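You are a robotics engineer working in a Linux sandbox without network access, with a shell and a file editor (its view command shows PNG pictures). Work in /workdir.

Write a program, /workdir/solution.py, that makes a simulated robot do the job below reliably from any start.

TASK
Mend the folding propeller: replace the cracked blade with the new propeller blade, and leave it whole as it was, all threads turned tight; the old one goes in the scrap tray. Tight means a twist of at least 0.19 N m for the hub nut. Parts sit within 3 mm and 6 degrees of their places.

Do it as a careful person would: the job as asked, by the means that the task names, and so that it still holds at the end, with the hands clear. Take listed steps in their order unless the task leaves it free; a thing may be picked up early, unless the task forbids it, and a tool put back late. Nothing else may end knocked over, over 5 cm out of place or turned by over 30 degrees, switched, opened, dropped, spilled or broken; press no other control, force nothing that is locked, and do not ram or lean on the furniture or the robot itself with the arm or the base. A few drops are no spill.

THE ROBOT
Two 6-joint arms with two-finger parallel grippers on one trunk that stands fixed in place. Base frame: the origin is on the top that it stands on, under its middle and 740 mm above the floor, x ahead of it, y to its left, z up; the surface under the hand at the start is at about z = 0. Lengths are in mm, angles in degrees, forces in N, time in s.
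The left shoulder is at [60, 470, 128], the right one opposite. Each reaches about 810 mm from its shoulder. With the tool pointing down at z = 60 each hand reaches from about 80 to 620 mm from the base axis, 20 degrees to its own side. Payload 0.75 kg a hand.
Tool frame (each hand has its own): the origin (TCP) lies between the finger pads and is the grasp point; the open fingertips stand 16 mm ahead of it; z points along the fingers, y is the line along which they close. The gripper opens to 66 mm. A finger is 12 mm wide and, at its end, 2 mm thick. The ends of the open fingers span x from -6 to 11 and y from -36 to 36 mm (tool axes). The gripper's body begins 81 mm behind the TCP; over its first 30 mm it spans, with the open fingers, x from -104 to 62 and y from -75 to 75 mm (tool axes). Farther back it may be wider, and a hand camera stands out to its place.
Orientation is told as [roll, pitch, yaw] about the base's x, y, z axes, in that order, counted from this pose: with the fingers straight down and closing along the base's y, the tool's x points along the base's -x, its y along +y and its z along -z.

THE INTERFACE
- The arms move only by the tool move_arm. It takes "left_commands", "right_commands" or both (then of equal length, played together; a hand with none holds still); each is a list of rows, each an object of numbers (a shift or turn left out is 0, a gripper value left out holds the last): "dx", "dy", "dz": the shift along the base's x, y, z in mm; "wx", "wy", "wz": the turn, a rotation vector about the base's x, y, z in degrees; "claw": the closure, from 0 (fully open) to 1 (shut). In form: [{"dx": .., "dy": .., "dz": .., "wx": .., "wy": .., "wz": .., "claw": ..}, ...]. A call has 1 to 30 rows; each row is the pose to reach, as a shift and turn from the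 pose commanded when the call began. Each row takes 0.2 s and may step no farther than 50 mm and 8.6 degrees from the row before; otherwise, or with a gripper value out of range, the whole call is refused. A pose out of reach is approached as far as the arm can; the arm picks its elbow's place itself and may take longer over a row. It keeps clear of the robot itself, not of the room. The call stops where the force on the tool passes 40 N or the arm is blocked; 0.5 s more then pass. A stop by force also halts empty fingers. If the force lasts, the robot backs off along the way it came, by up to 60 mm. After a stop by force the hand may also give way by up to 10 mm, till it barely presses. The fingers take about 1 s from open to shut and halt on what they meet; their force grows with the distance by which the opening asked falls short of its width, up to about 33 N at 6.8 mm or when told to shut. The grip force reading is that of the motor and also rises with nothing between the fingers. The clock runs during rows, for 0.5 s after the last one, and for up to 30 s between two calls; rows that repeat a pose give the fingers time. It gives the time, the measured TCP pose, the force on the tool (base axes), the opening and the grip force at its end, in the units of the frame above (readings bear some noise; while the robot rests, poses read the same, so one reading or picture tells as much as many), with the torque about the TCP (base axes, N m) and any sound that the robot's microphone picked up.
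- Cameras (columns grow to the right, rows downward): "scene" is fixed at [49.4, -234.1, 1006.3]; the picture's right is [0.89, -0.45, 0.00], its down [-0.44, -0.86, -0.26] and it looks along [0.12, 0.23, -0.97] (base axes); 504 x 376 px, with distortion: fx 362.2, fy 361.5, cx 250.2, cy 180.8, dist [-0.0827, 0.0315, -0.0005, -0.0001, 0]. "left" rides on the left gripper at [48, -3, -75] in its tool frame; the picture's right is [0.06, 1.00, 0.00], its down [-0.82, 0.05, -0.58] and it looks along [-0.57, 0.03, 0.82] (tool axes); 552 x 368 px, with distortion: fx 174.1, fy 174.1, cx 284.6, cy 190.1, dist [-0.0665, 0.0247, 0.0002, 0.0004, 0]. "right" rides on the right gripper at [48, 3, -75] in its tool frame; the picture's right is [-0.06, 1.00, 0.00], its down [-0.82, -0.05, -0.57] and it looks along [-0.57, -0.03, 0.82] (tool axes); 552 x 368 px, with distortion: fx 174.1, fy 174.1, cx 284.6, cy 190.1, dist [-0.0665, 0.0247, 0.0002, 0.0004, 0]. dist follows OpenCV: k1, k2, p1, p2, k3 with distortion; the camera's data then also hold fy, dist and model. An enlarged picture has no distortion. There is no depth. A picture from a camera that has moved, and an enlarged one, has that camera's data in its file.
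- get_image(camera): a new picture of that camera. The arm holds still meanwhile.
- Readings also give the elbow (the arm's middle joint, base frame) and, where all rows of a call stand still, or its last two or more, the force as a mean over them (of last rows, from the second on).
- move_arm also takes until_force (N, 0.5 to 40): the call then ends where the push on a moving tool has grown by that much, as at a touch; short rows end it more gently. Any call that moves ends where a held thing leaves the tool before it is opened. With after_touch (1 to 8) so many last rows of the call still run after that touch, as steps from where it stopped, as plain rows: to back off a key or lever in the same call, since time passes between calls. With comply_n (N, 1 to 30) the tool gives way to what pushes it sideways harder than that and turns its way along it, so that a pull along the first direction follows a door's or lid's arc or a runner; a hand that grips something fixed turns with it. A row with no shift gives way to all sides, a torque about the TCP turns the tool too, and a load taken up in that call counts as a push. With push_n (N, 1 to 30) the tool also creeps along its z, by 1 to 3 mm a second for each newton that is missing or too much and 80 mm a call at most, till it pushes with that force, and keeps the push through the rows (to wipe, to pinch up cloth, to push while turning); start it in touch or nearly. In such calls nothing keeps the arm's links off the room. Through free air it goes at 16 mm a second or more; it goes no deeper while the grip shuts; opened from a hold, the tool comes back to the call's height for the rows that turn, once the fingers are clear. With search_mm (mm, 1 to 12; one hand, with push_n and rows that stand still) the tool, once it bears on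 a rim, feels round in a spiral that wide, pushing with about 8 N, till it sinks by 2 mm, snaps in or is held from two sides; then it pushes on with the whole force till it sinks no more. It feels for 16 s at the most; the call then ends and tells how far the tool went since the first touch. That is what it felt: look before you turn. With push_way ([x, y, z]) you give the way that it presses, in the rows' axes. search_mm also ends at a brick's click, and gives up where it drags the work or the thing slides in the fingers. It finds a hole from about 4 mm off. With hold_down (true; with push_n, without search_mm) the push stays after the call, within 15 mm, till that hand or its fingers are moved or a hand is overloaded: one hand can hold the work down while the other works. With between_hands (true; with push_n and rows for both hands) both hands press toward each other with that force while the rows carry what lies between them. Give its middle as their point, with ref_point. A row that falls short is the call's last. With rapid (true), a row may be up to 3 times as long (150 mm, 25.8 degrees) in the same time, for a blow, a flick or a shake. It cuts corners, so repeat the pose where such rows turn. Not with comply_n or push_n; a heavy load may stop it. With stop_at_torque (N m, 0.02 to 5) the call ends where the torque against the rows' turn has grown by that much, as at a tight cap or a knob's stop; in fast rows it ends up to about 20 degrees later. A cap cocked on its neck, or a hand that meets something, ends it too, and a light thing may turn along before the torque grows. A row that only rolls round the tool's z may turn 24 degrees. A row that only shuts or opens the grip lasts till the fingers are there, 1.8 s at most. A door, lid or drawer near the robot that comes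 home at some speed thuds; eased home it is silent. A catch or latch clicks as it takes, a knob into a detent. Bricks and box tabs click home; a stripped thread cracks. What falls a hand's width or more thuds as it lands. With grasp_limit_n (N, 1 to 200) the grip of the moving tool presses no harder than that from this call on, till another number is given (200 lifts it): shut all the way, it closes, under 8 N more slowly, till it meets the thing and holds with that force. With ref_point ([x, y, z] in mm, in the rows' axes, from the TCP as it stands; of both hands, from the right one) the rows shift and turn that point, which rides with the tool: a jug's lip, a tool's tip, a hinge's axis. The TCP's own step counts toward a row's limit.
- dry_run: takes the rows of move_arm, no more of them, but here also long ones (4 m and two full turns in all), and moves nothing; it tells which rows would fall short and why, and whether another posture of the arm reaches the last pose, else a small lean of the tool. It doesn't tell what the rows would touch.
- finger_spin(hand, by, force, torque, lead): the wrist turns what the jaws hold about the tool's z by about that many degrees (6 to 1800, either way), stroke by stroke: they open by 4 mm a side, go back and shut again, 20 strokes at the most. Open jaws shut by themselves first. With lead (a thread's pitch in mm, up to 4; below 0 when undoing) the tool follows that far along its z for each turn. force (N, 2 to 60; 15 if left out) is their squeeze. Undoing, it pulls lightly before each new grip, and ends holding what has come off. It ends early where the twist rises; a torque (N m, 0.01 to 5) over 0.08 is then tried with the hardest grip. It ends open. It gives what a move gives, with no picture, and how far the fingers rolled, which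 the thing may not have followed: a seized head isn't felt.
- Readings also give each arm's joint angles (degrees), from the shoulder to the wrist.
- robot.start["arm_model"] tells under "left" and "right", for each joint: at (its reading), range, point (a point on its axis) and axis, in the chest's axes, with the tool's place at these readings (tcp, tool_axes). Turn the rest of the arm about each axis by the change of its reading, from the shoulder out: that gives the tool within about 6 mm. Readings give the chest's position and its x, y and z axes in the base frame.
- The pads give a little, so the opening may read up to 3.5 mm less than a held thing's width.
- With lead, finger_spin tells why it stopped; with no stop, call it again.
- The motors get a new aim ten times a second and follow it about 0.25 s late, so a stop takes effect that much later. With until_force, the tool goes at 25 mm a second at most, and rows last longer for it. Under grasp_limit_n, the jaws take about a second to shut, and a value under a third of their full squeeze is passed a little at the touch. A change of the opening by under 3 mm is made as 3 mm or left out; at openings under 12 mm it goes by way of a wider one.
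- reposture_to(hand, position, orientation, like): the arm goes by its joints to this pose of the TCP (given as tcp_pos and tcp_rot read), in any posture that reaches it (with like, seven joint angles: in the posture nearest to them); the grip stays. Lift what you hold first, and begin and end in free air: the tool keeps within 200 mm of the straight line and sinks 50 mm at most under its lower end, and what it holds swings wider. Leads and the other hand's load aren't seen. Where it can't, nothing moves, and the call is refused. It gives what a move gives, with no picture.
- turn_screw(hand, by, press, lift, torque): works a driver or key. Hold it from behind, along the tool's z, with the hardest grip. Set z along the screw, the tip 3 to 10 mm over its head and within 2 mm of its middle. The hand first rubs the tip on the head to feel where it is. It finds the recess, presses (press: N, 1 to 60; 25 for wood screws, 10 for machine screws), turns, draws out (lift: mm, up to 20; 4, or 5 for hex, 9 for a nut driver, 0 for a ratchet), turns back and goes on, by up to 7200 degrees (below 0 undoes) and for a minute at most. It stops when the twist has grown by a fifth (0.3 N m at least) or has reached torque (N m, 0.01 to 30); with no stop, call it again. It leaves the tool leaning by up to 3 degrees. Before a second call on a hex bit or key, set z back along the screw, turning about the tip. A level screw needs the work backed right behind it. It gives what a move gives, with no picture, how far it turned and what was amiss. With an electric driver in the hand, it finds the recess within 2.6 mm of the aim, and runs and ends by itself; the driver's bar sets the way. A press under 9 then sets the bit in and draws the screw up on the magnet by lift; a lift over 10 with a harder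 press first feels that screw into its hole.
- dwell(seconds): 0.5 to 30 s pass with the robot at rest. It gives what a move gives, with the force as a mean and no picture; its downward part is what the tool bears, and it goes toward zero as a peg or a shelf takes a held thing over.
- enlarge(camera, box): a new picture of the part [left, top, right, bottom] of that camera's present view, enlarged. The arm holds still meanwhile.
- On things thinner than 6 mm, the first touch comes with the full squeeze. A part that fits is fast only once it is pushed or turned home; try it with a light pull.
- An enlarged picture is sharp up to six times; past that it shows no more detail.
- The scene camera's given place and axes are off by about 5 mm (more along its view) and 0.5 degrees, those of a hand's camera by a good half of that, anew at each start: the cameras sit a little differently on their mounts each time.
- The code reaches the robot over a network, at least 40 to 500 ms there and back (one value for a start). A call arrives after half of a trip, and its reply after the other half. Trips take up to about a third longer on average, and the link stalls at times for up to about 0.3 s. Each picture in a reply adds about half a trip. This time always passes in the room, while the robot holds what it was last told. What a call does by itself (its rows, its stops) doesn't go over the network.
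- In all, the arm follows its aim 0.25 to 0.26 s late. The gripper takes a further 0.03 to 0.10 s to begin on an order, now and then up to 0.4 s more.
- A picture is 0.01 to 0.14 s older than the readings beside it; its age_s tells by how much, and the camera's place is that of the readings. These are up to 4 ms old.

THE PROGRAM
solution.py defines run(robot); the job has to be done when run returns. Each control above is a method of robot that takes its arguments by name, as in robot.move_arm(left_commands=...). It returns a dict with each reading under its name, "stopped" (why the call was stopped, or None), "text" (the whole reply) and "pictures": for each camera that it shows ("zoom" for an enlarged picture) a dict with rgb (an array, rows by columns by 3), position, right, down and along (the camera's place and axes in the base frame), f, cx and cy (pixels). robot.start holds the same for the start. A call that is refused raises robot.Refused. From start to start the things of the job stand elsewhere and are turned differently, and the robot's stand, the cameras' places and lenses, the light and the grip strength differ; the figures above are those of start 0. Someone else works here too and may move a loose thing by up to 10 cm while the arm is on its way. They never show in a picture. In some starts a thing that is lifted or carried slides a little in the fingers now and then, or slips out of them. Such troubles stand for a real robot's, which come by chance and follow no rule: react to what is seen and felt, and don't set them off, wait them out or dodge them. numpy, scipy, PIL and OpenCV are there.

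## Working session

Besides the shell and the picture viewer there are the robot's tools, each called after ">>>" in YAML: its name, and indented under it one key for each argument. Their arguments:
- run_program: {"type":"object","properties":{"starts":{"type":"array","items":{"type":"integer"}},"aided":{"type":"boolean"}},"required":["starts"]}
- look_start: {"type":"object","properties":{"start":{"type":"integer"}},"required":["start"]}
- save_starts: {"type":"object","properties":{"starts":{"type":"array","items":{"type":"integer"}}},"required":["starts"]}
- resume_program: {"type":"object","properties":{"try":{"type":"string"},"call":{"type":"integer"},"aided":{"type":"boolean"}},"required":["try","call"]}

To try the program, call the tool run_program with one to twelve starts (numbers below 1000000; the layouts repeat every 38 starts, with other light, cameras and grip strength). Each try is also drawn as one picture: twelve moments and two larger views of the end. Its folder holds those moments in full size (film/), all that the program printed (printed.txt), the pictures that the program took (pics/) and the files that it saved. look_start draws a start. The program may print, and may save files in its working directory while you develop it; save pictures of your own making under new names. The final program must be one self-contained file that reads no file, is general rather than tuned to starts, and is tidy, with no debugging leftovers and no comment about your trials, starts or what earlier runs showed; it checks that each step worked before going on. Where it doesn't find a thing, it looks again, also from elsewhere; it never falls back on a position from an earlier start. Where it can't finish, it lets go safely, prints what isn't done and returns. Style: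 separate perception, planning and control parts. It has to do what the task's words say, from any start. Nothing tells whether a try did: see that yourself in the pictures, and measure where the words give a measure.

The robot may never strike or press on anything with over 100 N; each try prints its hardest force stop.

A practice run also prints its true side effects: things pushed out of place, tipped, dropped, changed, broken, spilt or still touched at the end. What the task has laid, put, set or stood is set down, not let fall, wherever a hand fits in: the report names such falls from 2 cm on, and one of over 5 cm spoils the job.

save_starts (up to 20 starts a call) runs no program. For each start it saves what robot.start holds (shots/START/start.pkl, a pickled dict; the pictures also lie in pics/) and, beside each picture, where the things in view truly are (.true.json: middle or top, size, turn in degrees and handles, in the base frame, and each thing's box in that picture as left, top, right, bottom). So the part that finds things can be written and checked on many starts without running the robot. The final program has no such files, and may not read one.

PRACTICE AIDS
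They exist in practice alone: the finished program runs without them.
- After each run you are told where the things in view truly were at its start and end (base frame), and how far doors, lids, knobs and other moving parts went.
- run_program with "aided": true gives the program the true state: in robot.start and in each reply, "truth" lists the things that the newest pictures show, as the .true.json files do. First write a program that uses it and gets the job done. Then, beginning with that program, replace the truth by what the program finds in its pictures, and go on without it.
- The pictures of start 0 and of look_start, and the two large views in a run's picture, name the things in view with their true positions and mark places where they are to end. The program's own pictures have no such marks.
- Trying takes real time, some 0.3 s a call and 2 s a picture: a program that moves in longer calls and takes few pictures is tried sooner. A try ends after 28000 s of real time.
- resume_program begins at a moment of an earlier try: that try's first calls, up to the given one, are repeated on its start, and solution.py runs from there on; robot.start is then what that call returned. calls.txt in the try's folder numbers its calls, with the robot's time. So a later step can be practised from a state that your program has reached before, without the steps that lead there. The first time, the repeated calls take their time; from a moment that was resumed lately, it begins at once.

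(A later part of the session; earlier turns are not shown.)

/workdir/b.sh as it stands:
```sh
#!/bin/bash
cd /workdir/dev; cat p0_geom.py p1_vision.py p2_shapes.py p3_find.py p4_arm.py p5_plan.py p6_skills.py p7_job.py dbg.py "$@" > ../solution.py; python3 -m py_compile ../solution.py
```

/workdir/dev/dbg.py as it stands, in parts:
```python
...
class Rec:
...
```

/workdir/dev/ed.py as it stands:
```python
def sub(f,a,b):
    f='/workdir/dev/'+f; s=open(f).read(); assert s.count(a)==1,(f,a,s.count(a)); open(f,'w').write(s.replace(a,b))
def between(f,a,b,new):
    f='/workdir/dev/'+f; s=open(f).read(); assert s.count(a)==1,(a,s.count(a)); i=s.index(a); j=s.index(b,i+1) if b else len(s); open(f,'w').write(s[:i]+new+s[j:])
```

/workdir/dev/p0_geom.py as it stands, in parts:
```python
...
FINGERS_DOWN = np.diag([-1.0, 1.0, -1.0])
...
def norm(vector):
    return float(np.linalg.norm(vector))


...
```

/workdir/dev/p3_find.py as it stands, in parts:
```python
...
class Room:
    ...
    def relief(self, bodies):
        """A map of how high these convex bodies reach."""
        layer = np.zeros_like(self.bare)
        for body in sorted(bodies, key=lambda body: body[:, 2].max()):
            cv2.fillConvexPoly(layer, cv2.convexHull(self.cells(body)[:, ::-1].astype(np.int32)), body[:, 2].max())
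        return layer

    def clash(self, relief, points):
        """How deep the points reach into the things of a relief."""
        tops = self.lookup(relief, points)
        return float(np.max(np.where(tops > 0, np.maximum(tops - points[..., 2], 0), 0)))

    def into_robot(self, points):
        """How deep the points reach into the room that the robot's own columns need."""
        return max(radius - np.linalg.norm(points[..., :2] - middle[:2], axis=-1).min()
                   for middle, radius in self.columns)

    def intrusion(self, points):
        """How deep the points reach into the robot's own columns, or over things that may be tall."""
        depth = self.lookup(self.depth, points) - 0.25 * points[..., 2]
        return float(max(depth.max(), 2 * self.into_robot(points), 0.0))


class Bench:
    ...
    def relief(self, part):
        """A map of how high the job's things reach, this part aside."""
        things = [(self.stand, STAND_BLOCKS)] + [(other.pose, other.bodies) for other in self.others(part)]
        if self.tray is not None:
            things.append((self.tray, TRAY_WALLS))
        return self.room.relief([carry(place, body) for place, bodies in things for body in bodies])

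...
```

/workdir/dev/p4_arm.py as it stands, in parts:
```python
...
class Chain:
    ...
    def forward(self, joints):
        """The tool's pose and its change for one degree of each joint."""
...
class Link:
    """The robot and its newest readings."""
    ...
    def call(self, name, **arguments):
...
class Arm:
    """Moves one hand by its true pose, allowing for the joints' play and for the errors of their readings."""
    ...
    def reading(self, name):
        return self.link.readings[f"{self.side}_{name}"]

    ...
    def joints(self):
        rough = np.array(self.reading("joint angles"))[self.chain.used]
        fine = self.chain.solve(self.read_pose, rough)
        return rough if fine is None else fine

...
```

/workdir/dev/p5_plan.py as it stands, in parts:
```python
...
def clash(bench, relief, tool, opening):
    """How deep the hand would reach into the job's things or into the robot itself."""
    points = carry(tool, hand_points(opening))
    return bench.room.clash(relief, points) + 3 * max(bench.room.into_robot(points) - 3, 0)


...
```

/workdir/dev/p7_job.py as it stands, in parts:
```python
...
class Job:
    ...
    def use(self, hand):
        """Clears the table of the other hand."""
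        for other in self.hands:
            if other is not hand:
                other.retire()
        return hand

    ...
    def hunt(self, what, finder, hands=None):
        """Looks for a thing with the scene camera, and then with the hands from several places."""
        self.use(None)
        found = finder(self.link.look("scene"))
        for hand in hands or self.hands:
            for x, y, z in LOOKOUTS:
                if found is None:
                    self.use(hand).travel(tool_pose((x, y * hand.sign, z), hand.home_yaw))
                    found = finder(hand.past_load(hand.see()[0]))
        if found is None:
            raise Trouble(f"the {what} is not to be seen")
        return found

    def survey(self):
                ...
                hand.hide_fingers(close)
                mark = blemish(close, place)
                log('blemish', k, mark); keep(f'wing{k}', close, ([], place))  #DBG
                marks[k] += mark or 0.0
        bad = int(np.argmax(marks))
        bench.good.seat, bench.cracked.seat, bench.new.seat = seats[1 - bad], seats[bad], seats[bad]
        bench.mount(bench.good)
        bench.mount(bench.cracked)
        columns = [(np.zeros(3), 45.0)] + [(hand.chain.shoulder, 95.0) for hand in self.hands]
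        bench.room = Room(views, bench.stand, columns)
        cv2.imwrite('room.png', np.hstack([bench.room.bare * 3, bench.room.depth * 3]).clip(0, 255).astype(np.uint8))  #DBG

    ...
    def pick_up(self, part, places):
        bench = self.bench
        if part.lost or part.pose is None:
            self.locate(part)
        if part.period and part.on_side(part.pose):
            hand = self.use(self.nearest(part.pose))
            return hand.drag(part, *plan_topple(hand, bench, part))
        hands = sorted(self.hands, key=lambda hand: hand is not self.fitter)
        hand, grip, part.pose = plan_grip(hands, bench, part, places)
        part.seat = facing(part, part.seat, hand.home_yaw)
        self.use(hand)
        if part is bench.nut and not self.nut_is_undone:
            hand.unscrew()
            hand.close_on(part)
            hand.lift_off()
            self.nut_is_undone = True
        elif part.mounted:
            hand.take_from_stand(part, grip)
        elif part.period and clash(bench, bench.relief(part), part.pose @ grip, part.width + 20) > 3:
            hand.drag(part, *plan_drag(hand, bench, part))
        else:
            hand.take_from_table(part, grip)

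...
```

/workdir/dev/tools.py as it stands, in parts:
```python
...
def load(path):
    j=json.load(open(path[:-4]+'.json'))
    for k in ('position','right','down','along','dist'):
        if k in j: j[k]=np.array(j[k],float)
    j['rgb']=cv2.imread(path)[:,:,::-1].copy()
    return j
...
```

>>> run_program:
  starts: [20,88,48,76,33,34,35,36,37,90,95,99]
  aided: true

```text
start 20: the program ran to its end; ended at 87 s after 61 calls; force stops 0; side effects: none; picture: runs/030_start20/film.png
truly, at the start (base frame, mm): propeller blade middle [187.0, 342.0, 28.0], turned 17.0 degrees; propeller blade middle [215.0, 153.0, 49.0], turned 90.0 degrees; clamp bar middle [215.0, 50.0, 57.0], turned -90.0 degrees; spinner middle [215.0, 50.0, 85.0], turned -90.0 degrees; cracked blade middle [215.0, -53.0, 49.0], turned -90.0 degrees; scrap tray top [219.0, -286.0, 4.0], turned -105.0 degrees; leaflet middle [468.0, 44.0, 133.0], turned -104.0 degrees; blade rest middle [185.0, 342.0, 12.0], turned -73.0 degrees; parts bin middle [550.0, 390.0, 30.0], turned -90.0 degrees; scrap tray middle [219.0, -286.0, 14.0], turned -105.0 degrees; field case middle [570.0, -380.0, 38.0], turned -90.0 degrees; copper link middle [-20.0, -150.0, 8.0], turned -90.0 degrees
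truly, at the end (base frame, mm): propeller blade middle [187.0, 342.0, 28.0], turned 17.0 degrees; propeller blade middle [215.0, 153.0, 49.0], turned 90.0 degrees; clamp bar middle [215.0, 50.0, 57.0], turned -90.0 degrees; spinner middle [215.0, 50.0, 85.0], turned -90.0 degrees; cracked blade middle [215.0, -53.0, 49.0], turned -90.0 degrees; scrap tray top [219.0, -286.0, 4.0], turned -105.0 degrees; field case middle [570.0, -380.0, 38.0], turned -90.0 degrees; blade rest middle [185.0, 342.0, 12.0], turned -73.0 degrees; parts bin middle [550.0, 390.0, 30.0], turned -90.0 degrees; parts bin middle [550.0, 560.0, 30.0], turned -90.0 degrees; scrap tray middle [219.0, -286.0, 14.0], turned -105.0 degrees
Could not look the propeller over: the right arm did not get there: stopped in row 21 (right hand): the arm was blocked; the commanded pose is now the measured one.
Could not look the propeller over: the right arm did not get there: stopped in row 17 (right hand): the arm was blocked; the commanded pose is now the measured one.
Could not look the propeller over: the right arm did not get there: out of reach.
Could not look the propeller over: the right arm did not get there: out of reach.
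Could not look the propeller over: the right arm did not get there: out of reach.
Could not clear the hands: the right arm did not get there: stopped in row 15 (right hand): the arm was blocked; the commanded pose is now the measured one.
Could not clear the hands: the right arm did not get there: stopped in row 14 (right hand): the arm was blocked; the commanded pose is now the measured one.
Could not clear the hands: the right arm did not get there: stopped in row 14 (right hand): the arm was blocked; the commanded pose is now the measured one.
Could not clear the hands: the right arm did not get there: stopped in row 13 (right hand): the arm was blocked; the commanded pose is now the measured one.
Could not clear the hands: the right arm did not get there: out of reach.
Not done: look the propeller over; take the spinner off; take the hub nut off; take the clamp bar off; put the cracked blade in the scrap tray; fit the new blade; keep the good blade in its place; fit the clamp bar; start the hub nut; turn the hub nut tight; press the spinner on.

start 88: the program ran to its end; ended at 584 s after 416 calls; force stops 0; side effects: none; picture: runs/030_start88/film.png
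truly, at the start (base frame, mm): propeller blade middle [305.0, 370.0, 28.0], turned -11.0 degrees; propeller blade middle [215.0, 153.0, 49.0], turned 90.0 degrees; clamp bar middle [215.0, 50.0, 57.0], turned -90.0 degrees; spinner middle [215.0, 50.0, 85.0], turned -90.0 degrees; cracked blade middle [215.0, -53.0, 49.0], turned -90.0 degrees; scrap tray top [178.0, -285.0, 4.0], turned -94.0 degrees; leaflet middle [468.0, 54.0, 133.0], turned -82.0 degrees; blade rest middle [303.0, 370.0, 12.0], turned -101.0 degrees; parts bin middle [550.0, 390.0, 30.0], turned -90.0 degrees; scrap tray middle [178.0, -285.0, 14.0], turned -94.0 degrees; parts bin middle [550.0, 560.0, 30.0], turned -90.0 degrees
truly, at the end (base frame, mm): propeller blade middle [215.0, -53.0, 49.0], turned -90.0 degrees; propeller blade middle [215.0, 153.0, 49.0], turned 90.0 degrees; clamp bar middle [215.0, 50.0, 57.0], turned -90.0 degrees; spinner middle [215.0, 50.0, 85.0], turned -90.0 degrees; cracked blade middle [177.0, -283.0, 8.0], turned 176.0 degrees; scrap tray top [178.0, -285.0, 4.0], turned -94.0 degrees; blade rest middle [303.0, 370.0, 12.0], turned -101.0 degrees; parts bin middle [550.0, 390.0, 30.0], turned -90.0 degrees; parts bin middle [550.0, 560.0, 30.0], turned -90.0 degrees; scrap tray middle [178.0, -285.0, 14.0], turned -94.0 degrees; field case middle [570.0, -380.0, 38.0], turned -90.0 degrees
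The propeller is mended.

start 48: the program ran to its end; ended at 720 s after 427 calls; force stops 0; side effects: none; picture: runs/030_start48/film.png
truly, at the start (base frame, mm): propeller blade middle [193.0, 237.0, 28.0], turned -7.0 degrees; propeller blade middle [215.0, 53.0, 49.0], turned 90.0 degrees; clamp bar middle [215.0, -50.0, 57.0], turned -90.0 degrees; spinner middle [215.0, -50.0, 85.0], turned -90.0 degrees; cracked blade middle [215.0, -153.0, 49.0], turned -90.0 degrees; scrap tray top [301.0, -392.0, 4.0], turned -79.0 degrees; leaflet middle [433.0, -45.0, 133.0], turned -94.0 degrees; scrap tray middle [301.0, -392.0, 14.0], turned -79.0 degrees; blade rest middle [191.0, 237.0, 12.0], turned -97.0 degrees; parts bin middle [550.0, 290.0, 30.0], turned -90.0 degrees; field case middle [570.0, -480.0, 38.0], turned -90.0 degrees
truly, at the end (base frame, mm): propeller blade middle [215.0, -153.0, 49.0], turned -90.0 degrees; propeller blade middle [215.0, 53.0, 49.0], turned 90.0 degrees; clamp bar middle [216.0, -50.0, 57.0], turned -90.0 degrees; hub nut middle [215.0, -50.0, 69.0], turned -15.0 degrees; spinner middle [215.0, -50.0, 85.0], turned 179.0 degrees; cracked blade middle [304.0, -391.0, 8.0], turned -170.0 degrees; scrap tray top [301.0, -392.0, 4.0], turned -79.0 degrees; scrap tray middle [301.0, -392.0, 14.0], turned -79.0 degrees; field case middle [570.0, -480.0, 38.0], turned -90.0 degrees; parts bin middle [550.0, 460.0, 30.0], turned -90.0 degrees; blade rest middle [191.0, 237.0, 12.0], turned -97.0 degrees; parts bin middle [550.0, 290.0, 30.0], turned -90.0 degrees
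The propeller is mended.

start 76: the program ran to its end; ended at 639 s after 455 calls; force stops 0; side effects: none; picture: runs/030_start76/film.png
truly, at the start (base frame, mm): propeller blade middle [175.0, 293.0, 28.0], turned 37.0 degrees; propeller blade middle [215.0, 53.0, 49.0], turned 90.0 degrees; clamp bar middle [215.0, -50.0, 57.0], turned -90.0 degrees; spinner middle [215.0, -50.0, 85.0], turned -90.0 degrees; cracked blade middle [215.0, -153.0, 49.0], turned -90.0 degrees; scrap tray top [170.0, -275.0, 4.0], turned -95.0 degrees; leaflet middle [545.0, -91.0, 133.0], turned -92.0 degrees; scrap tray middle [170.0, -275.0, 14.0], turned -95.0 degrees; blade rest middle [173.0, 292.0, 12.0], turned -53.0 degrees; parts bin middle [550.0, 290.0, 30.0], turned -90.0 degrees; copper link middle [-20.0, -250.0, 8.0], turned -90.0 degrees; field case middle [570.0, -480.0, 38.0], turned -90.0 degrees
truly, at the end (base frame, mm): propeller blade middle [215.0, -153.0, 49.0], turned -90.0 degrees; propeller blade middle [215.0, 53.0, 49.0], turned 90.0 degrees; clamp bar middle [215.0, -51.0, 57.0], turned -91.0 degrees; hub nut middle [215.0, -50.0, 69.0], turned -153.0 degrees; spinner middle [215.0, -50.0, 85.0], turned -89.0 degrees; cracked blade middle [172.0, -275.0, 8.0], turned 175.0 degrees; scrap tray top [170.0, -275.0, 4.0], turned -95.0 degrees; field case middle [570.0, -480.0, 38.0], turned -90.0 degrees; parts bin middle [550.0, 460.0, 30.0], turned -90.0 degrees; blade rest middle [173.0, 292.0, 12.0], turned -53.0 degrees; scrap tray middle [170.0, -275.0, 14.0], turned -95.0 degrees; parts bin middle [550.0, 290.0, 30.0], turned -90.0 degrees
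Could not put the cracked blade in the scrap tray: the right arm did not get there: stopped in row 5 (right hand): the held thing left the tool; the commanded pose is now the measured one.
The propeller is mended.

start 33: the program ran to its end; ended at 563 s after 417 calls; force stops 0; side effects: none; picture: runs/030_start33/film.png
truly, at the start (base frame, mm): propeller blade middle [197.0, 270.0, 28.0], turned 34.0 degrees; propeller blade middle [215.0, 53.0, 49.0], turned 90.0 degrees; clamp bar middle [215.0, -50.0, 57.0], turned -90.0 degrees; spinner middle [215.0, -50.0, 85.0], turned -90.0 degrees; cracked blade middle [215.0, -153.0, 49.0], turned -90.0 degrees; scrap tray top [272.0, -392.0, 4.0], turned -120.0 degrees; leaflet middle [460.0, -38.0, 133.0], turned -88.0 degrees; scrap tray middle [272.0, -392.0, 14.0], turned -120.0 degrees; blade rest middle [195.0, 269.0, 12.0], turned -56.0 degrees; parts bin middle [550.0, 290.0, 30.0], turned -90.0 degrees; field case middle [570.0, -480.0, 38.0], turned -90.0 degrees
truly, at the end (base frame, mm): propeller blade middle [215.0, -153.0, 49.0], turned -90.0 degrees; propeller blade middle [215.0, 53.0, 49.0], turned 90.0 degrees; clamp bar middle [215.0, -50.0, 57.0], turned -90.0 degrees; hub nut middle [215.0, -50.0, 69.0], turned -72.0 degrees; spinner middle [215.0, -50.0, 85.0], turned -135.0 degrees; cracked blade middle [274.0, -389.0, 8.0], turned -29.0 degrees; scrap tray top [272.0, -392.0, 4.0], turned -120.0 degrees; scrap tray middle [272.0, -392.0, 14.0], turned -120.0 degrees; parts bin middle [550.0, 460.0, 30.0], turned -90.0 degrees; field case middle [570.0, -480.0, 38.0], turned -90.0 degrees; blade rest middle [195.0, 269.0, 12.0], turned -56.0 degrees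; parts bin middle [550.0, 290.0, 30.0], turned -90.0 degrees
The propeller is mended.

start 34: the program ran to its end; ended at 685 s after 461 calls; force stops 0; side effects: none; picture: runs/030_start34/film.png
truly, at the start (base frame, mm): propeller blade middle [241.0, 245.0, 28.0], turned -23.0 degrees; propeller blade middle [215.0, 53.0, 49.0], turned 90.0 degrees; clamp bar middle [215.0, -50.0, 57.0], turned -90.0 degrees; spinner middle [215.0, -50.0, 85.0], turned -90.0 degrees; cracked blade middle [215.0, -153.0, 49.0], turned -90.0 degrees; scrap tray top [297.0, -372.0, 4.0], turned -82.0 degrees; leaflet middle [545.0, -57.0, 133.0], turned -80.0 degrees; blade rest middle [240.0, 245.0, 12.0], turned -113.0 degrees; scrap tray middle [297.0, -372.0, 14.0], turned -82.0 degrees; parts bin middle [550.0, 290.0, 30.0], turned -90.0 degrees; copper link middle [-20.0, -250.0, 8.0], turned -90.0 degrees
truly, at the end (base frame, mm): propeller blade middle [215.0, -153.0, 49.0], turned -90.0 degrees; propeller blade middle [215.0, 53.0, 49.0], turned 90.0 degrees; clamp bar middle [215.0, -50.0, 57.0], turned -91.0 degrees; hub nut middle [215.0, -50.0, 69.0], turned -172.0 degrees; spinner middle [215.0, -50.0, 85.0], turned -89.0 degrees; cracked blade middle [294.0, -368.0, 8.0], turned -172.0 degrees; scrap tray top [297.0, -372.0, 4.0], turned -82.0 degrees; scrap tray middle [297.0, -372.0, 14.0], turned -82.0 degrees; field case middle [570.0, -480.0, 38.0], turned -90.0 degrees; blade rest middle [240.0, 245.0, 12.0], turned -113.0 degrees; parts bin middle [550.0, 290.0, 30.0], turned -90.0 degrees
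The propeller is mended.

start 35: the program ran to its end; ended at 608 s after 476 calls; force stops 1, the hardest at 40 N; side effects: none; picture: runs/030_start35/film.png
truly, at the start (base frame, mm): propeller blade middle [277.0, 416.0, 28.0], turned 8.0 degrees; propeller blade middle [215.0, 203.0, 49.0], turned 90.0 degrees; clamp bar middle [215.0, 100.0, 57.0], turned -90.0 degrees; spinner middle [215.0, 100.0, 85.0], turned -90.0 degrees; cracked blade middle [215.0, -3.0, 49.0], turned -90.0 degrees; scrap tray top [313.0, -246.0, 4.0], turned -110.0 degrees; field case middle [570.0, -330.0, 38.0], turned -90.0 degrees; scrap tray middle [313.0, -246.0, 14.0], turned -110.0 degrees; blade rest middle [275.0, 416.0, 12.0], turned -82.0 degrees; leaflet middle [560.0, 94.0, 133.0], turned -102.0 degrees; parts bin middle [550.0, 440.0, 30.0], turned -90.0 degrees
truly, at the end (base frame, mm): propeller blade middle [215.0, -3.0, 49.0], turned -90.0 degrees; propeller blade middle [215.0, 203.0, 49.0], turned 90.0 degrees; clamp bar middle [215.0, 100.0, 57.0], turned -91.0 degrees; spinner middle [215.0, 100.0, 85.0], turned -90.0 degrees; cracked blade middle [309.0, -246.0, 8.0], turned -20.0 degrees; scrap tray top [313.0, -246.0, 4.0], turned -110.0 degrees; blade rest middle [268.0, 416.0, 12.0], turned -81.0 degrees; parts bin middle [550.0, 440.0, 30.0], turned -90.0 degrees; scrap tray middle [313.0, -246.0, 14.0], turned -110.0 degrees; parts bin middle [550.0, 610.0, 30.0], turned -90.0 degrees; field case middle [570.0, -330.0, 38.0], turned -90.0 degrees
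Could not fit the new blade: the left arm did not get there: stopped in row 8 (left hand): the force on the tool passed its limit at 40 N (the readings are from after the stop); the commanded pose is now the measured one.
Could not fit the new blade: the new blade does not go down to its seat.
The propeller is mended.

start 36: the program ran to its end; ended at 576 s after 445 calls; force stops 0; side effects: none; picture: runs/030_start36/film.png
truly, at the start (base frame, mm): propeller blade middle [279.0, 344.0, 28.0], turned -37.0 degrees; propeller blade middle [215.0, 153.0, 49.0], turned 90.0 degrees; clamp bar middle [215.0, 50.0, 57.0], turned -90.0 degrees; spinner middle [215.0, 50.0, 85.0], turned -90.0 degrees; cracked blade middle [215.0, -53.0, 49.0], turned -90.0 degrees; scrap tray top [188.0, -273.0, 4.0], turned -94.0 degrees; blade rest middle [278.0, 345.0, 12.0], turned -127.0 degrees; leaflet middle [571.0, 92.0, 133.0], turned -90.0 degrees; scrap tray middle [188.0, -273.0, 14.0], turned -94.0 degrees; parts bin middle [550.0, 390.0, 30.0], turned -90.0 degrees; field case middle [570.0, -380.0, 38.0], turned -90.0 degrees; copper link middle [-20.0, -150.0, 8.0], turned -90.0 degrees; parts bin middle [550.0, 560.0, 30.0], turned -90.0 degrees
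truly, at the end (base frame, mm): propeller blade middle [215.0, -53.0, 49.0], turned -90.0 degrees; propeller blade middle [215.0, 153.0, 49.0], turned 90.0 degrees; clamp bar middle [215.0, 49.0, 57.0], turned -89.0 degrees; spinner middle [215.0, 50.0, 85.0], turned -90.0 degrees; cracked blade middle [189.0, -271.0, 8.0], turned 175.0 degrees; scrap tray top [188.0, -273.0, 4.0], turned -94.0 degrees; blade rest middle [278.0, 345.0, 12.0], turned -127.0 degrees; field case middle [570.0, -380.0, 38.0], turned -90.0 degrees; parts bin middle [550.0, 390.0, 30.0], turned -90.0 degrees; parts bin middle [550.0, 560.0, 30.0], turned -90.0 degrees; scrap tray middle [188.0, -273.0, 14.0], turned -94.0 degrees
The propeller is mended.

start 37: the program ran to its end; ended at 584 s after 438 calls; force stops 0; side effects: none; picture: runs/030_start37/film.png
truly, at the start (base frame, mm): propeller blade middle [250.0, 349.0, 28.0], turned 16.0 degrees; propeller blade middle [215.0, 153.0, 49.0], turned 90.0 degrees; clamp bar middle [215.0, 50.0, 57.0], turned -90.0 degrees; spinner middle [215.0, 50.0, 85.0], turned -90.0 degrees; cracked blade middle [215.0, -53.0, 49.0], turned -90.0 degrees; scrap tray top [308.0, -267.0, 4.0], turned -98.0 degrees; leaflet middle [508.0, 74.0, 133.0], turned -88.0 degrees; blade rest middle [248.0, 348.0, 12.0], turned -74.0 degrees; scrap tray middle [308.0, -267.0, 14.0], turned -98.0 degrees; parts bin middle [550.0, 390.0, 30.0], turned -90.0 degrees; field case middle [570.0, -380.0, 38.0], turned -90.0 degrees; parts bin middle [550.0, 560.0, 30.0], turned -90.0 degrees; copper link middle [-20.0, -150.0, 8.0], turned -90.0 degrees
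truly, at the end (base frame, mm): propeller blade middle [215.0, -52.0, 49.0], turned -90.0 degrees; propeller blade middle [215.0, 152.0, 49.0], turned 90.0 degrees; clamp bar middle [215.0, 49.0, 57.0], turned -91.0 degrees; spinner middle [215.0, 50.0, 85.0], turned -90.0 degrees; cracked blade middle [312.0, -263.0, 8.0], turned -8.0 degrees; scrap tray top [308.0, -267.0, 4.0], turned -98.0 degrees; blade rest middle [248.0, 348.0, 12.0], turned -74.0 degrees; scrap tray middle [308.0, -267.0, 14.0], turned -98.0 degrees; field case middle [570.0, -380.0, 38.0], turned -90.0 degrees; parts bin middle [550.0, 390.0, 30.0], turned -90.0 degrees; parts bin middle [550.0, 560.0, 30.0], turned -90.0 degrees
The propeller is mended.

start 90: the program ran to its end; ended at 834 s after 460 calls; force stops 0; side effects: none; picture: runs/030_start90/film.png
truly, at the start (base frame, mm): propeller blade middle [152.0, 262.0, 28.0], turned -22.0 degrees; propeller blade middle [165.0, 103.0, 49.0], turned 90.0 degrees; clamp bar middle [165.0, 0.0, 57.0], turned -90.0 degrees; spinner middle [165.0, 0.0, 85.0], turned -90.0 degrees; cracked blade middle [165.0, -103.0, 49.0], turned -90.0 degrees; scrap tray top [132.0, -268.0, 4.0], turned -86.0 degrees; leaflet middle [409.0, 14.0, 133.0], turned -92.0 degrees; blade rest middle [151.0, 263.0, 12.0], turned -112.0 degrees; parts bin middle [500.0, 340.0, 30.0], turned -90.0 degrees; scrap tray middle [132.0, -268.0, 14.0], turned -86.0 degrees; field case middle [520.0, -430.0, 38.0], turned -90.0 degrees
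truly, at the end (base frame, mm): propeller blade middle [165.0, -103.0, 49.0], turned -90.0 degrees; propeller blade middle [165.0, 103.0, 49.0], turned 90.0 degrees; clamp bar middle [165.0, 0.0, 57.0], turned -91.0 degrees; spinner middle [165.0, 0.0, 85.0], turned -90.0 degrees; cracked blade middle [131.0, -265.0, 8.0], turned -176.0 degrees; scrap tray top [133.0, -268.0, 4.0], turned -86.0 degrees; field case middle [520.0, -430.0, 38.0], turned -90.0 degrees; parts bin middle [500.0, 510.0, 30.0], turned -90.0 degrees; parts bin middle [500.0, 340.0, 30.0], turned -90.0 degrees; blade rest middle [151.0, 263.0, 12.0], turned -112.0 degrees; scrap tray middle [133.0, -268.0, 14.0], turned -86.0 degrees
Could not fit the clamp bar: the clamp bar is not where it was.
The propeller is mended.

start 95: the program ran to its end; ended at 589 s after 415 calls; force stops 0; side effects: none; picture: runs/030_start95/film.png
truly, at the start (base frame, mm): propeller blade middle [257.0, 375.0, 28.0], turned 1.0 degrees; propeller blade middle [165.0, 203.0, 49.0], turned 90.0 degrees; clamp bar middle [165.0, 100.0, 57.0], turned -90.0 degrees; spinner middle [165.0, 100.0, 85.0], turned -90.0 degrees; cracked blade middle [165.0, -3.0, 49.0], turned -90.0 degrees; scrap tray top [196.0, -237.0, 4.0], turned -81.0 degrees; field case middle [520.0, -330.0, 38.0], turned -90.0 degrees; blade rest middle [255.0, 375.0, 12.0], turned -89.0 degrees; scrap tray middle [196.0, -237.0, 14.0], turned -81.0 degrees; parts bin middle [500.0, 440.0, 30.0], turned -90.0 degrees; leaflet middle [506.0, 84.0, 133.0], turned -87.0 degrees; parts bin middle [500.0, 610.0, 30.0], turned -90.0 degrees
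truly, at the end (base frame, mm): propeller blade middle [165.0, -3.0, 49.0], turned -90.0 degrees; propeller blade middle [165.0, 203.0, 49.0], turned 90.0 degrees; clamp bar middle [165.0, 100.0, 57.0], turned -90.0 degrees; spinner middle [165.0, 100.0, 85.0], turned -90.0 degrees; cracked blade middle [195.0, -230.0, 8.0], turned -172.0 degrees; scrap tray top [196.0, -237.0, 4.0], turned -81.0 degrees; blade rest middle [255.0, 375.0, 12.0], turned -89.0 degrees; parts bin middle [500.0, 440.0, 30.0], turned -90.0 degrees; field case middle [520.0, -330.0, 38.0], turned -90.0 degrees; parts bin middle [500.0, 610.0, 30.0], turned -90.0 degrees; scrap tray middle [196.0, -237.0, 14.0], turned -81.0 degrees
Could not fit the clamp bar: the clamp bar is not where it was.
The propeller is mended.

start 99: the program ran to its end; ended at 666 s after 433 calls; force stops 0; side effects: none; picture: runs/030_start99/film.png
truly, at the start (base frame, mm): propeller blade middle [210.0, 275.0, 28.0], turned 34.0 degrees; propeller blade middle [165.0, 103.0, 49.0], turned 90.0 degrees; clamp bar middle [165.0, 0.0, 57.0], turned -90.0 degrees; spinner middle [165.0, 0.0, 85.0], turned -90.0 degrees; cracked blade middle [165.0, -103.0, 49.0], turned -90.0 degrees; scrap tray top [151.0, -243.0, 4.0], turned -64.0 degrees; leaflet middle [517.0, 24.0, 133.0], turned -82.0 degrees; blade rest middle [208.0, 274.0, 12.0], turned -56.0 degrees; scrap tray middle [151.0, -243.0, 14.0], turned -64.0 degrees; parts bin middle [500.0, 340.0, 30.0], turned -90.0 degrees; field case middle [520.0, -430.0, 38.0], turned -90.0 degrees
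truly, at the end (base frame, mm): propeller blade middle [165.0, -103.0, 49.0], turned -90.0 degrees; propeller blade middle [165.0, 103.0, 49.0], turned 90.0 degrees; clamp bar middle [165.0, 0.0, 57.0], turned -90.0 degrees; spinner middle [165.0, 0.0, 85.0], turned -90.0 degrees; cracked blade middle [148.0, -241.0, 8.0], turned -154.0 degrees; scrap tray top [151.0, -243.0, 4.0], turned -64.0 degrees; field case middle [520.0, -430.0, 38.0], turned -90.0 degrees; parts bin middle [500.0, 510.0, 30.0], turned -90.0 degrees; parts bin middle [500.0, 340.0, 30.0], turned -90.0 degrees; blade rest middle [208.0, 274.0, 12.0], turned -56.0 degrees; scrap tray middle [151.0, -243.0, 14.0], turned -64.0 degrees
The propeller is mended.
```

```bash
cd /workdir; python3 - <<'E'
import pickle
R=pickle.load(open('runs/030_start20/rec.pkl','rb'))
for i,(n,k,r) in enumerate(R[:14]):
    print(i,n,{a:(b if not isinstance(b,list) or len(b)<8 and not isinstance(b[0],dict) else len(b)) for a,b in k.items()})
    print('   ',r.get('right_joint angles'),r.get('right_tcp_pos'),r.get('right_tcp_rot'),r.get('stopped'))
E
```

```text
0 start {}
    [55.5, 48.0, 0.0, 11.0, 0.1, 122.5, 55.3] [351.7, -46.0, 239.4] [-1.2, 0.9, 0.1] None
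1 reposture_to {'hand': 'left', 'position': [350.05999546966564, 228.77809323592513, 258.04082854751925], 'orientation': [-0.7548970312416547, -0.6569874838934103, -0.09871259086806279], 'like': [39.63156260245878, 3.065790775357946, 0.0, 80.53507482206116, 0.19537005317591918, 95.43792956703416, 39.50079104166188]}
    [55.5, 48.5, 0.0, 10.5, 0.0, 122.8, 55.3] [352.2, -45.8, 237.1] [-1.5, 1.0, 0.1] None
2 move_arm {'left_commands': 1}
    [55.5, 48.5, 0.0, 10.6, 0.0, 122.8, 55.3] [352.2, -45.8, 237.0] [-1.5, 1.0, 0.1] None
3 reposture_to {'hand': 'right', 'position': [345.616646639764, -54.77102772211187, 243.9020435314328], 'orientation': [-0.3298462008360757, 0.18046575224347897, 0.15884391771150275], 'like': [55.5, 36.5, 0.0, 32.0, 0.0, 111.89999999999999, 55.3]}
    [55.5, 52.3, 0.0, 2.0, 0.1, 126.6, 55.4] [351.0, -46.2, 240.1] [-0.6, 0.5, 0.1] None
4 move_arm {'right_commands': 1}
    [55.5, 52.3, 0.0, 1.9, 0.1, 126.7, 55.4] [350.9, -46.2, 240.2] [-0.6, 0.5, 0.1] None
5 move_arm {'left_commands': 13}
    [55.5, 52.4, 0.0, 1.7, 0.2, 126.7, 55.4] [351.0, -46.2, 240.2] [-0.6, 0.5, 0.1] None
6 move_arm {'right_commands': 21}
    [38.6, 51.3, 0.0, 1.6, 0.2, 126.8, 38.6] [459.3, -150.1, 250.2] [0.3, -0.2, 0.2] stopped in row 21 (right hand): the arm was blocked; the commanded pose is now the measured one
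7 reposture_to {'hand': 'right', 'position': [457.6990083690123, -151.38135095827516, 261.8794189925627], 'orientation': [1.2334878974895669, -1.3744004875895006, 0.18717376960581847], 'like': [38.66854702663258, 40.5657211421391, 0.0, 20.665341965130658, 0.15717603865242386, 116.96186051579922, 38.498495872694974]}
    [38.6, 50.9, 0.0, 3.5, 0.3, 125.8, 38.5] [460.9, -148.6, 246.1] [0.1, 0.2, 0.2] None
8 reposture_to {'hand': 'left', 'position': [324.1330484386982, 471.9895615953079, 279.98774112278727], 'orientation': [0.2141140604782418, -1.9999338303857732, -0.2003081891001701], 'like': [-0.3389763316232527, -18.542349593015036, 0.0, 99.27492015550905, -0.1966901807457543, 97.30060030047368, -0.6113966752127254]}
    [38.6, 50.7, 0.0, 1.9, 0.3, 126.6, 38.5] [458.6, -150.4, 254.7] [0.7, -0.5, 0.2] None
9 reposture_to {'hand': 'right', 'position': [456.90787156559503, -151.75299549392304, 266.3599741505559], 'orientation': [1.6331087373227473, -1.6748483559979024, 0.18228945022612836], 'like': [38.641737419910605, 40.49924176876199, 0.0, 19.82605834349692, 0.30067130149762883, 117.38373486534779, 38.53746289388981]}
    [38.6, 50.7, 0.0, 1.9, 0.4, 126.6, 38.6] [458.5, -150.1, 254.5] [0.8, -0.4, 0.3] None
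10 reposture_to {'hand': 'left', 'position': [324.1275382485655, 471.9895299405623, 280.1874561636435], 'orientation': [0.21411444535692242, -1.9999401947677233, -0.20031037300255258], 'like': [-0.3389763098730745, -18.537341615840322, 0.0, 99.23192050891979, -0.1967049300050836, 97.33858536418332, -0.6115304759960588]}
    [38.6, 50.9, 0.0, 2.4, 0.4, 126.4, 38.6] [459.6, -149.5, 250.4] [0.5, -0.1, 0.3] None
11 move_arm {'left_commands': 1}
    [38.6, 50.9, 0.0, 2.8, 0.4, 126.2, 38.6] [460.1, -149.0, 248.7] [0.4, 0.1, 0.3] None
12 reposture_to {'hand': 'right', 'position': [452.50404898843124, -154.9677840405742, 256.18729715510983], 'orientation': [1.3483345318570974, -1.062627427233787, 0.2441411164207768], 'like': [38.60536278155168, 35.105991172300634, 0.0, 32.0, 0.4588180918622043, 111.25986456322023, 38.4798707839766]}
    [38.6, 50.9, 0.0, 1.9, 0.5, 126.7, 38.6] [458.6, -149.8, 252.3] [0.6, -0.2, 0.3] None
13 move_arm {'right_commands': 1}
    [38.6, 51.0, 0.0, 1.9, 0.5, 126.7, 38.6] [458.7, -149.9, 252.4] [0.6, -0.2, 0.3] None
```

```bash
cd /workdir; grep -v "truth \(spin\|crack\|leaf\|parts\|field\|scrap\|copper\|hub\|clamp\)\|  fit \[" runs/030_start35/log.txt | awk '/fit the new blade/{f=1} /fit the clamp/{f=0} f' | cut -c1-200
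```

```text
#150 ===== fit the new blade 230.20
#153 find new blade [0.74, 0.73, 0.72, 0.69, 0.5, 0.49]
#153    truth propeller blade [277.0, 416.0, 28.0] 8.00 0
#153    truth propeller blade [215.0, 203.0, 49.0] 90.00 0
#153    truth blade rest [275.0, 416.0, 12.0] -82.00 0
#156 find new blade [0.75, 0.74, 0.67, 0.66, 0.48, 0.4]
#156    truth propeller blade [277.0, 416.0, 28.0] 8.00 0
#156    truth propeller blade [215.0, 203.0, 49.0] 90.00 0
#156    truth blade rest [275.0, 416.0, 12.0] -82.00 0
#156 grip new blade left [20.5  0.  17.5  0.   0.   0. ] [192.3  407.    15.38  -0.58  -1.11   9.23] 76.19
#156 drag [320.59 423.86  36.91   0.     0.   -89.18] [ -0. -60.   0.]
#159 STOPPED move_arm stopped in row 8 (left hand): the force on the tool passed its limit at 40 N (the readings are from after the 
#160 TROUBLE the left arm did not get there: stopped in row 8 (left hand): the force on the tool passed its limit at 40 N (the readings are from after the stop); the commanded pose is now the measured
#160    truth propeller blade [273.0, 396.0, 37.0] 24.00 13
#160    truth propeller blade [215.0, 203.0, 49.0] 90.00 0
#160    truth blade rest [269.0, 416.0, 12.0] -81.00 0
#167 find new blade [0.44, 0.42, 0.38, 0.37, 0.3, 0.26]
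#167    truth propeller blade [287.0, 372.0, 21.0] 52.00 15
#167    truth propeller blade [215.0, 203.0, 49.0] 90.00 0
#167    truth blade rest [268.0, 416.0, 12.0] -81.00 0
#167 grip new blade left [20.5  0.  17.5  0.   0.   0. ] [230.79 316.81   1.21  -0.09  -0.17  49.43] 0.00
#170 find new blade [0.6, 0.6, 0.49, 0.49, 0.42, 0.38]
#170    truth propeller blade [287.0, 372.0, 21.0] 52.00 15
#170    truth propeller blade [215.0, 203.0, 49.0] 90.00 0
#170    truth blade rest [268.0, 416.0, 12.0] -81.00 0
#174 close new blade [229.78 322.12   4.06  -1.43  -8.37  52.2 ] [-0.01  3.19 -5.4   3.98 -4.24 -0.57] 0.86 321 [0.06 0.08 0.35 0.36 0.45 0.06]
#178 shut on new blade left [240.51 334.9   23.25  -1.67  -8.38  51.84] F [-0.4, 0.8, 0.0] T [-0.23, -0.2, -0.07] w 16.40 g 33.20 t 290.00
#181    unsure [-1.98 -1.21  1.46  1.84 -1.86 -2.05] 0.48 1.04
#181 load new blade [17.01 -0.7  20.31 -0.29  0.05 -0.75] [-2.29 -0.7   3.78  0.01  0.04 -0.4 ] 0.43 124 [0.07 0.04 0.22 0.27 0.29 0.21]
#184    unsure [-0.   -0.25 -0.01  2.2  -1.76 -1.08] 0.54 1.18
#184 load new blade [17.18 -0.73 20.33 -0.14  0.09 -1.02] [ 0.17 -0.03  0.02  0.15  0.05 -0.27] 0.52 149 [0.09 0.04 0.28 0.28 0.28 0.14]
#184 bearing [-0.7   1.05 -0.72 -0.11 -0.02  0.15] 0.98 578 [0.04 0.15 0.11 0.23 0.08 0.05]
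#187    unsure [-0.18 -0.2   0.24  2.06 -0.9  -0.52] 0.48 1.43
#187 load new blade [17.22 -0.73 20.36 -0.    0.11 -1.09] [ 0.03  0.    0.04  0.14  0.01 -0.07] 0.46 133 [0.1  0.04 0.29 0.28 0.29 0.16]
#187 bearing [-0.01 -0.15 -0.29 -0.    0.06 -0.01] 0.98 560 [0.03 0.14 0.09 0.21 0.07 0.04]
#190    unsure [-0.35 -0.16  0.4   1.83 -1.49 -0.42] 0.44 1.66
#190 load new blade [17.33 -0.73 20.3   0.13  0.11 -1.06] [ 0.11 -0.01 -0.06  0.13 -0.    0.04] 0.41 118 [0.11 0.04 0.31 0.28 0.29 0.17]
#190 bearing [-0.11 -0.37 -0.87  0.07 -0.   -0.05] 0.99 554 [0.03 0.12 0.08 0.19 0.07 0.04]
#199 load new blade [16.37 -0.89 20.74  1.96 -5.92 -1.61] [-0.97 -0.15  0.44  1.69 -6.07 -0.47] 0.41 119 [0.12 0.08 0.32 0.71 1.16 0.6 ]
#199 bearing [ 0.1  -0.19  0.91  0.05 -0.05 -0.03] 0.99 560 [0.03 0.12 0.08 0.18 0.07 0.04]
#199 line up [-0.31  3.67 -0.92  7.21 -0.96 -0.15]
#204    unsure [-0.41  0.02  0.12  0.7  -2.01  0.1 ] 0.40 1.15
#204 load new blade [17.13 -1.24 18.07  2.18 -5.97 -1.61] [ 0.77 -0.35 -2.67  0.22 -0.05  0.03] 0.39 114 [0.08 0.04 0.4  0.28 0.29 0.3 ]
#204 bearing [-0.48  0.44 -0.6  -0.06  0.01  0.1 ] 0.98 547 [0.03 0.13 0.08 0.2  0.07 0.04]
#204 line up [ 0.91 -1.13 -2.43 -0.09  0.29 -0.13]
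#212    unsure [-0.52 -0.22  0.11  2.1  -2.23  0.31] 0.36 1.11
#212 load new blade [17.18 -1.25 17.7   2.34 -6.01 -1.6 ] [ 0.05 -0.01 -0.37  0.16 -0.05  0.02] 0.41 119 [0.08 0.04 0.39 0.28 0.29 0.3 ]
#212 bearing [-0.   -0.06 -0.56  0.15  0.01  0.02] 0.92 514 [0.03 0.13 0.08 0.2  0.07 0.05]
#212 line up [ 1.13 -1.63  0.89 -0.46 -0.74 -0.16]
#220    unsure [-0.4  -0.06  1.22  2.15 -0.22  0.08] 0.48 1.06
#220 load new blade [17.   -1.23 18.09  2.62 -6.07 -1.62] [-0.19  0.02  0.39  0.28 -0.07  0.01] 0.46 131 [0.08 0.04 0.37 0.28 0.29 0.3 ]
#220 bearing [ 0.3  -0.47  0.76 -0.11 -0.1   0.08] 0.62 348 [0.04 0.17 0.12 0.25 0.1  0.06]
#220 line up [-0.66  1.11 -1.72  0.45 -0.48 -0.19]
#223 load new blade [ 16.24  -1.13  18.52   4.39 -10.83  -1.46] [-0.76  0.1   0.43  1.62 -4.81  0.42] 0.51 148 [0.1  0.06 0.37 0.64 0.8  0.95]
#223 bearing [-0.28  0.09 -0.34 -0.    0.09 -0.08] 0.98 542 [0.03 0.12 0.07 0.18 0.06 0.04]
#223 slid left [213.11  69.65  70.96   2.41   6.04 -90.28] F [0.6, -0.6, 7.8] T [0.28, 0.18, 0.09] w 16.10 g 32.70 t 326.70
#223    miss [ 0.19  0.65  5.78  4.87 -1.76  0.19]
#224 pressed left [212.84  68.2   65.07   4.56  10.62 -89.35] F [-4.5, 15.7, 10.1] T [-0.29, -0.08, 0.07] w 16.10 g 33.00 t 329.40
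#224    miss [ 0.07  0.82 -4.84  0.28  0.37 -0.41]
#225 pressed left [212.85  68.21  64.57   4.66  10.62 -89.55] F [-0.2, -3.2, 28.5] T [0.54, 0.3, 0.21] w 16.10 g 33.40 t 331.40
#225    miss [-0.04  0.81 -4.33  0.29  0.46 -0.19]
#225 TROUBLE the new blade does not go down to its seat 331.40
#225    truth propeller blade [215.0, -3.0, 49.0] -90.00 0
#225    truth propeller blade [215.0, 203.0, 49.0] 90.00 0
#225    truth blade rest [268.0, 416.0, 12.0] -81.00 0
#231    unsure [-0.91  0.45  4.17  0.45 -1.99 -0.56] 0.67 0.52
#231 load new blade [ 15.53  -0.64  22.75   4.41 -10.96  -1.48] [-0.7   0.49  4.24  0.02 -0.13 -0.01] 0.65 191 [0.06 0.03 0.22 0.26 0.26 0.3 ]
#231 bearing [-0.39  1.49  0.33  0.01 -0.08  0.16] 0.97 566 [0.04 0.16 0.12 0.24 0.08 0.05]
#234    unsure [-0.2  -0.05 -0.06  0.29 -1.83  0.2 ] 0.69 0.55
#234 load new blade [ 15.52  -0.65  22.73   4.37 -11.14  -1.27] [-0.01 -0.01 -0.02 -0.04 -0.18  0.2 ] 0.68 199 [0.06 0.03 0.23 0.26 0.26 0.24]
#234 bearing [ 0.21 -0.33 -0.15  0.04  0.05 -0.01] 0.97 554 [0.04 0.15 0.1  0.22 0.07 0.04]
#237    unsure [-0.13 -0.   -0.14 -0.37 -1.72  0.04] 0.68 0.54
#237 load new blade [ 15.49  -0.63  22.78   4.31 -11.31  -1.29] [-0.03  0.01  0.05 -0.06 -0.16 -0.03] 0.65 190 [0.06 0.04 0.24 0.27 0.26 0.3 ]
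#237 bearing [-0.14 -0.42 -0.29 -0.02  0.04 -0.01] 0.97 542 [0.03 0.13 0.09 0.2  0.07 0.04]
#243    unsure [-0.35 -0.13 -0.39  0.71 -3.33 -0.02] 0.63 0.99
#243 load new blade [ 15.48  -0.65  22.69   4.28 -11.4   -1.3 ] [-0.01 -0.02 -0.09 -0.04 -0.09 -0.01] 0.63 185 [0.06 0.04 0.24 0.27 0.26 0.29]
#243 bearing [-0.04  0.06 -0.08 -0.   -0.04  0.01] 0.98 550 [0.03 0.13 0.09 0.2  0.07 0.04]
#243 line up [ 0.09  0.19 -0.45  0.26 -0.25  0.11]
#246    unsure [ 0.05  0.06 -0.07 -0.57 -0.04 -0.25] 0.58 0.59
#246 load new blade [ 15.47  -0.65  22.59   4.18 -11.63  -1.31] [-0.    0.   -0.1  -0.1  -0.23 -0.03] 0.58 171 [0.06 0.04 0.26 0.28 0.27 0.3 ]
#246 bearing [ 0.11 -0.31  0.02  0.05 -0.01 -0.01] 0.96 533 [0.03 0.12 0.08 0.18 0.07 0.04]
#246 slid left [211.87  68.86  72.1    4.19  11.83 -89.7 ] F [0.3, 2.6, 4.2] T [0.3, 0.12, 0.01] w 16.10 g 32.90 t 349.60
#246    miss [ 0.27 -0.23  6.82 -0.14  0.18  0.08]
#247 pressed left [212.83  68.44  64.57   3.98  11.75 -89.09] F [0.7, -4.4, 14.5] T [0.44, 0.2, 0.08] w 16.10 g 33.10 t 352.20
#247    miss [-0.4   0.2  -0.61 -0.06 -0.02 -0.58]
#252 bearing [-0.02  0.66  0.18  0.13 -0.03  0.05] 0.93 576 [0.04 0.1  0.1  0.15 0.07 0.04]
#252 seat new blade (45.0,) [ 0.08 -0.34 44.76  0.01 -0.51 -0.47] 0.66 234
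#252 ===== keep the good blade in its place 355.70
#255 bearing [ 2.39 -1.68  3.4   0.1  -0.01 -0.05] 0.79 466 [0.07 0.19 0.32 0.17 0.18 0.05]
#257 bearing [-0.55  0.73  0.01 -0.16 -0.04 -0.12] 0.80 693 [0.04 0.14 0.17 0.16 0.08 0.05]
#257 seat good blade (np.float64(45.0), np.float64(51.0), np.float64(57.0)) [-0.   -0.11 44.8  -0.07  0.03  0.29] 0.81 236
#257 on stand [-0.06 -0.18 -0.41 -0.1   0.52  0.24]
```

```bash
cd /workdir; for s in 90 95; do grep -v "truth \(spin\|crack\|leaf\|parts\|field\|scrap\|copper\|hub\|prop\|blade\)" runs/030_start$s/log.txt | awk '/parking clamp/{print} /fit the clamp/{f=1} /shut on/{f=0} f' | cut -c1-200; done
```

```text
#124 parking clamp bar [ 90.   -20.     0.     0.     0.   -90.09] [253.48 -18.77] 13.20
#233 ===== fit the clamp bar 436.70
#233 grip clamp bar left [ 3.  0. 18.  0.  0.  0.] [252.99 -18.84   0.72   0.13  -0.01 -90.96] 0.03
#236 find clamp bar [0.92, 0.63, 0.6]
#236    fit [252.3  -19.52   2.79  -0.2   -0.29  88.83] 0.35 0.99 200
#236    truth clamp bar [253.0, -21.0, 5.0] -90.00 0
#240 close clamp bar [254.36 -20.69   3.41   0.18   0.21 -90.07] [ 2.06 -1.17  0.62 -0.08  0.01  1.1 ] 0.01 6 [1.47 3.71 2.93 1.5  1.5  2.78]
#240 TROUBLE the clamp bar is not where it was 448.10
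#240    truth clamp bar [260.0, -94.0, 5.0] -89.00 0
#247 find clamp bar [0.93, 0.62, 0.61]
#247    fit [256.67 -92.23   0.81  -0.21  -0.46  89.99] 0.51 1.00 202
#247    truth clamp bar [260.0, -94.0, 5.0] -89.00 0
#247 grip clamp bar right [ 3.  0. 18.  0.  0.  0.] [256.67 -92.23   0.81  -0.21  -0.46  89.99] 3.00
#251 find clamp bar [0.91, 0.62, 0.62]
#251    fit [259.93 -90.61   1.46  -0.49   0.51  90.19] 0.71 1.00 203
#251    truth clamp bar [260.0, -94.0, 5.0] -89.00 0
#255 close clamp bar [259.96 -91.12   1.32  -0.16  -0.62  90.02] [ 0.03 -0.52 -0.14  1.13  0.33 -0.17] 0.91 337 [0.12 0.06 0.18 0.34 0.9  0.07]
#120 parking clamp bar [ 90.   100.     0.     0.     0.   -89.91] [253.34 187.21] 6.73
#204 ===== fit the clamp bar 318.00
#204 grip clamp bar left [ 3.  0. 18.  0.  0.  0.] [253.14 187.    -0.51   0.4    0.03 -90.  ] 0.00
#207 find clamp bar [0.92, 0.61, 0.6]
#207    fit [255.44 185.19   2.23  -0.16  -0.41  89.42] 0.44 1.00 202
#207    truth clamp bar [268.0, 181.0, 5.0] -92.00 0
#211 close clamp bar [255.44 185.19   2.23   0.16   0.41 -90.58] [0. 0. 0. 0. 0. 0.] 0.00 0 [4.  4.  3.  1.5 1.5 3. ]
#211 TROUBLE the clamp bar is not where it was 327.10
#211    truth clamp bar [285.0, 162.0, 5.0] -92.00 0
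#218 find clamp bar [0.94, 0.61, 0.6]
#218    fit [290.62 146.56  -2.69  -0.4    0.38  87.66] 0.55 0.99 201
#218    truth clamp bar [285.0, 162.0, 5.0] -92.00 0
#218 grip clamp bar left [ 3.  0. 18.  0.  0.  0.] [290.62 146.56  -2.69   0.4   -0.38 -92.34] 0.00
#221 find clamp bar [0.91, 0.61, 0.58]
#221    fit [289.26 149.05   1.02  -0.1   -0.    87.74] 0.10 1.00 203
#221    truth clamp bar [285.0, 162.0, 5.0] -92.00 0
#225 close clamp bar [289.31 149.08   0.62  -0.05  -0.02 -92.15] [ 0.05  0.03 -0.4  -0.02  0.15  0.12] 0.91 371 [0.09 0.06 0.19 0.4  0.65 0.07]
```

```bash
cd /workdir/dev; python3 - <<'E'
from ed import *
sub('p3_find.py','''    def into_robot(self, points):
        """How deep the points reach into the room that the robot's own columns need."""
        return max(radius - np.linalg.norm(points[..., :2] - middle[:2], axis=-1).min()
                   for middle, radius in self.columns)
''','''    def into_robot(self, points, wide=False):
        """How deep the points reach into the robot's own columns, or into a wide berth round them."""
        return max(0.0, *(radius + wide * berth - np.linalg.norm(points[..., :2] - middle[:2], axis=-1).min()
                          for middle, radius, berth in self.columns))
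''')
sub('p3_find.py','return float(max(depth.max(), 2 * self.into_robot(points), 0.0))','return float(max(depth.max(), 2 * self.into_robot(points, wide=True)))')
sub('p5_plan.py','3 * max(bench.room.into_robot(points) - 3, 0)','3 * bench.room.into_robot(points)')
sub('p7_job.py','columns = [(np.zeros(3), 45.0)] + [(hand.chain.shoulder, 95.0) for hand in self.hands]','columns = [(np.zeros(3), 42.0, 3.0)] + [(hand.chain.shoulder, 55.0, 40.0) for hand in self.hands]')
sub('p7_job.py','''        elif part.period and clash(bench, bench.relief(part), part.pose @ grip, part.width + 20) > 3:
''','''        elif may_drag and clash(bench, bench.relief(part), part.pose @ grip, part.width + 20) > 3:
''')
sub('p7_job.py','''        self.use(hand)
        if part is bench.nut''','''        may_drag = part is bench.bar or (part.is_blade and part.fallen)
        self.use(hand)
        if part is bench.nut''')
E
cat > x.py <<'E'
def run(robot):
    robot=Rec(robot)
    link=Link(robot); a=Arm(link,'right')
    def show(t): print(t,a.reading('joint angles'),a.reading('tcp_pos'),link.readings['time'],[l for l in link.readings['text'].split('\n') if not l.startswith(('left','right_','chest','time'))])
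    for e in (32,45,60,80):
        j=a.joints.copy(); j=j+(e-j[2])*np.array([0,-.5,1,0,-.5,0])
        aim=a.chain.forward(j)[0]; ang=Rotation.from_matrix(aim[:3,:3]@FINGERS_DOWN).as_euler('xyz',degrees=True)
        try: link.call('reposture_to',hand='right',position=aim[:3,3].tolist(),orientation=ang.tolist(),like=np.insert(j,2,0).tolist())
        except Trouble as t: print(t)
        show((e,aim[:3,3].round()))
        if a.joints[2]>25: break
    link.call('move_arm',right_commands=[dict(dy=-20),dict(dy=-40)]); show('moved')
E
cd ..; ./b.sh x.py
```

```text
(no output)
```

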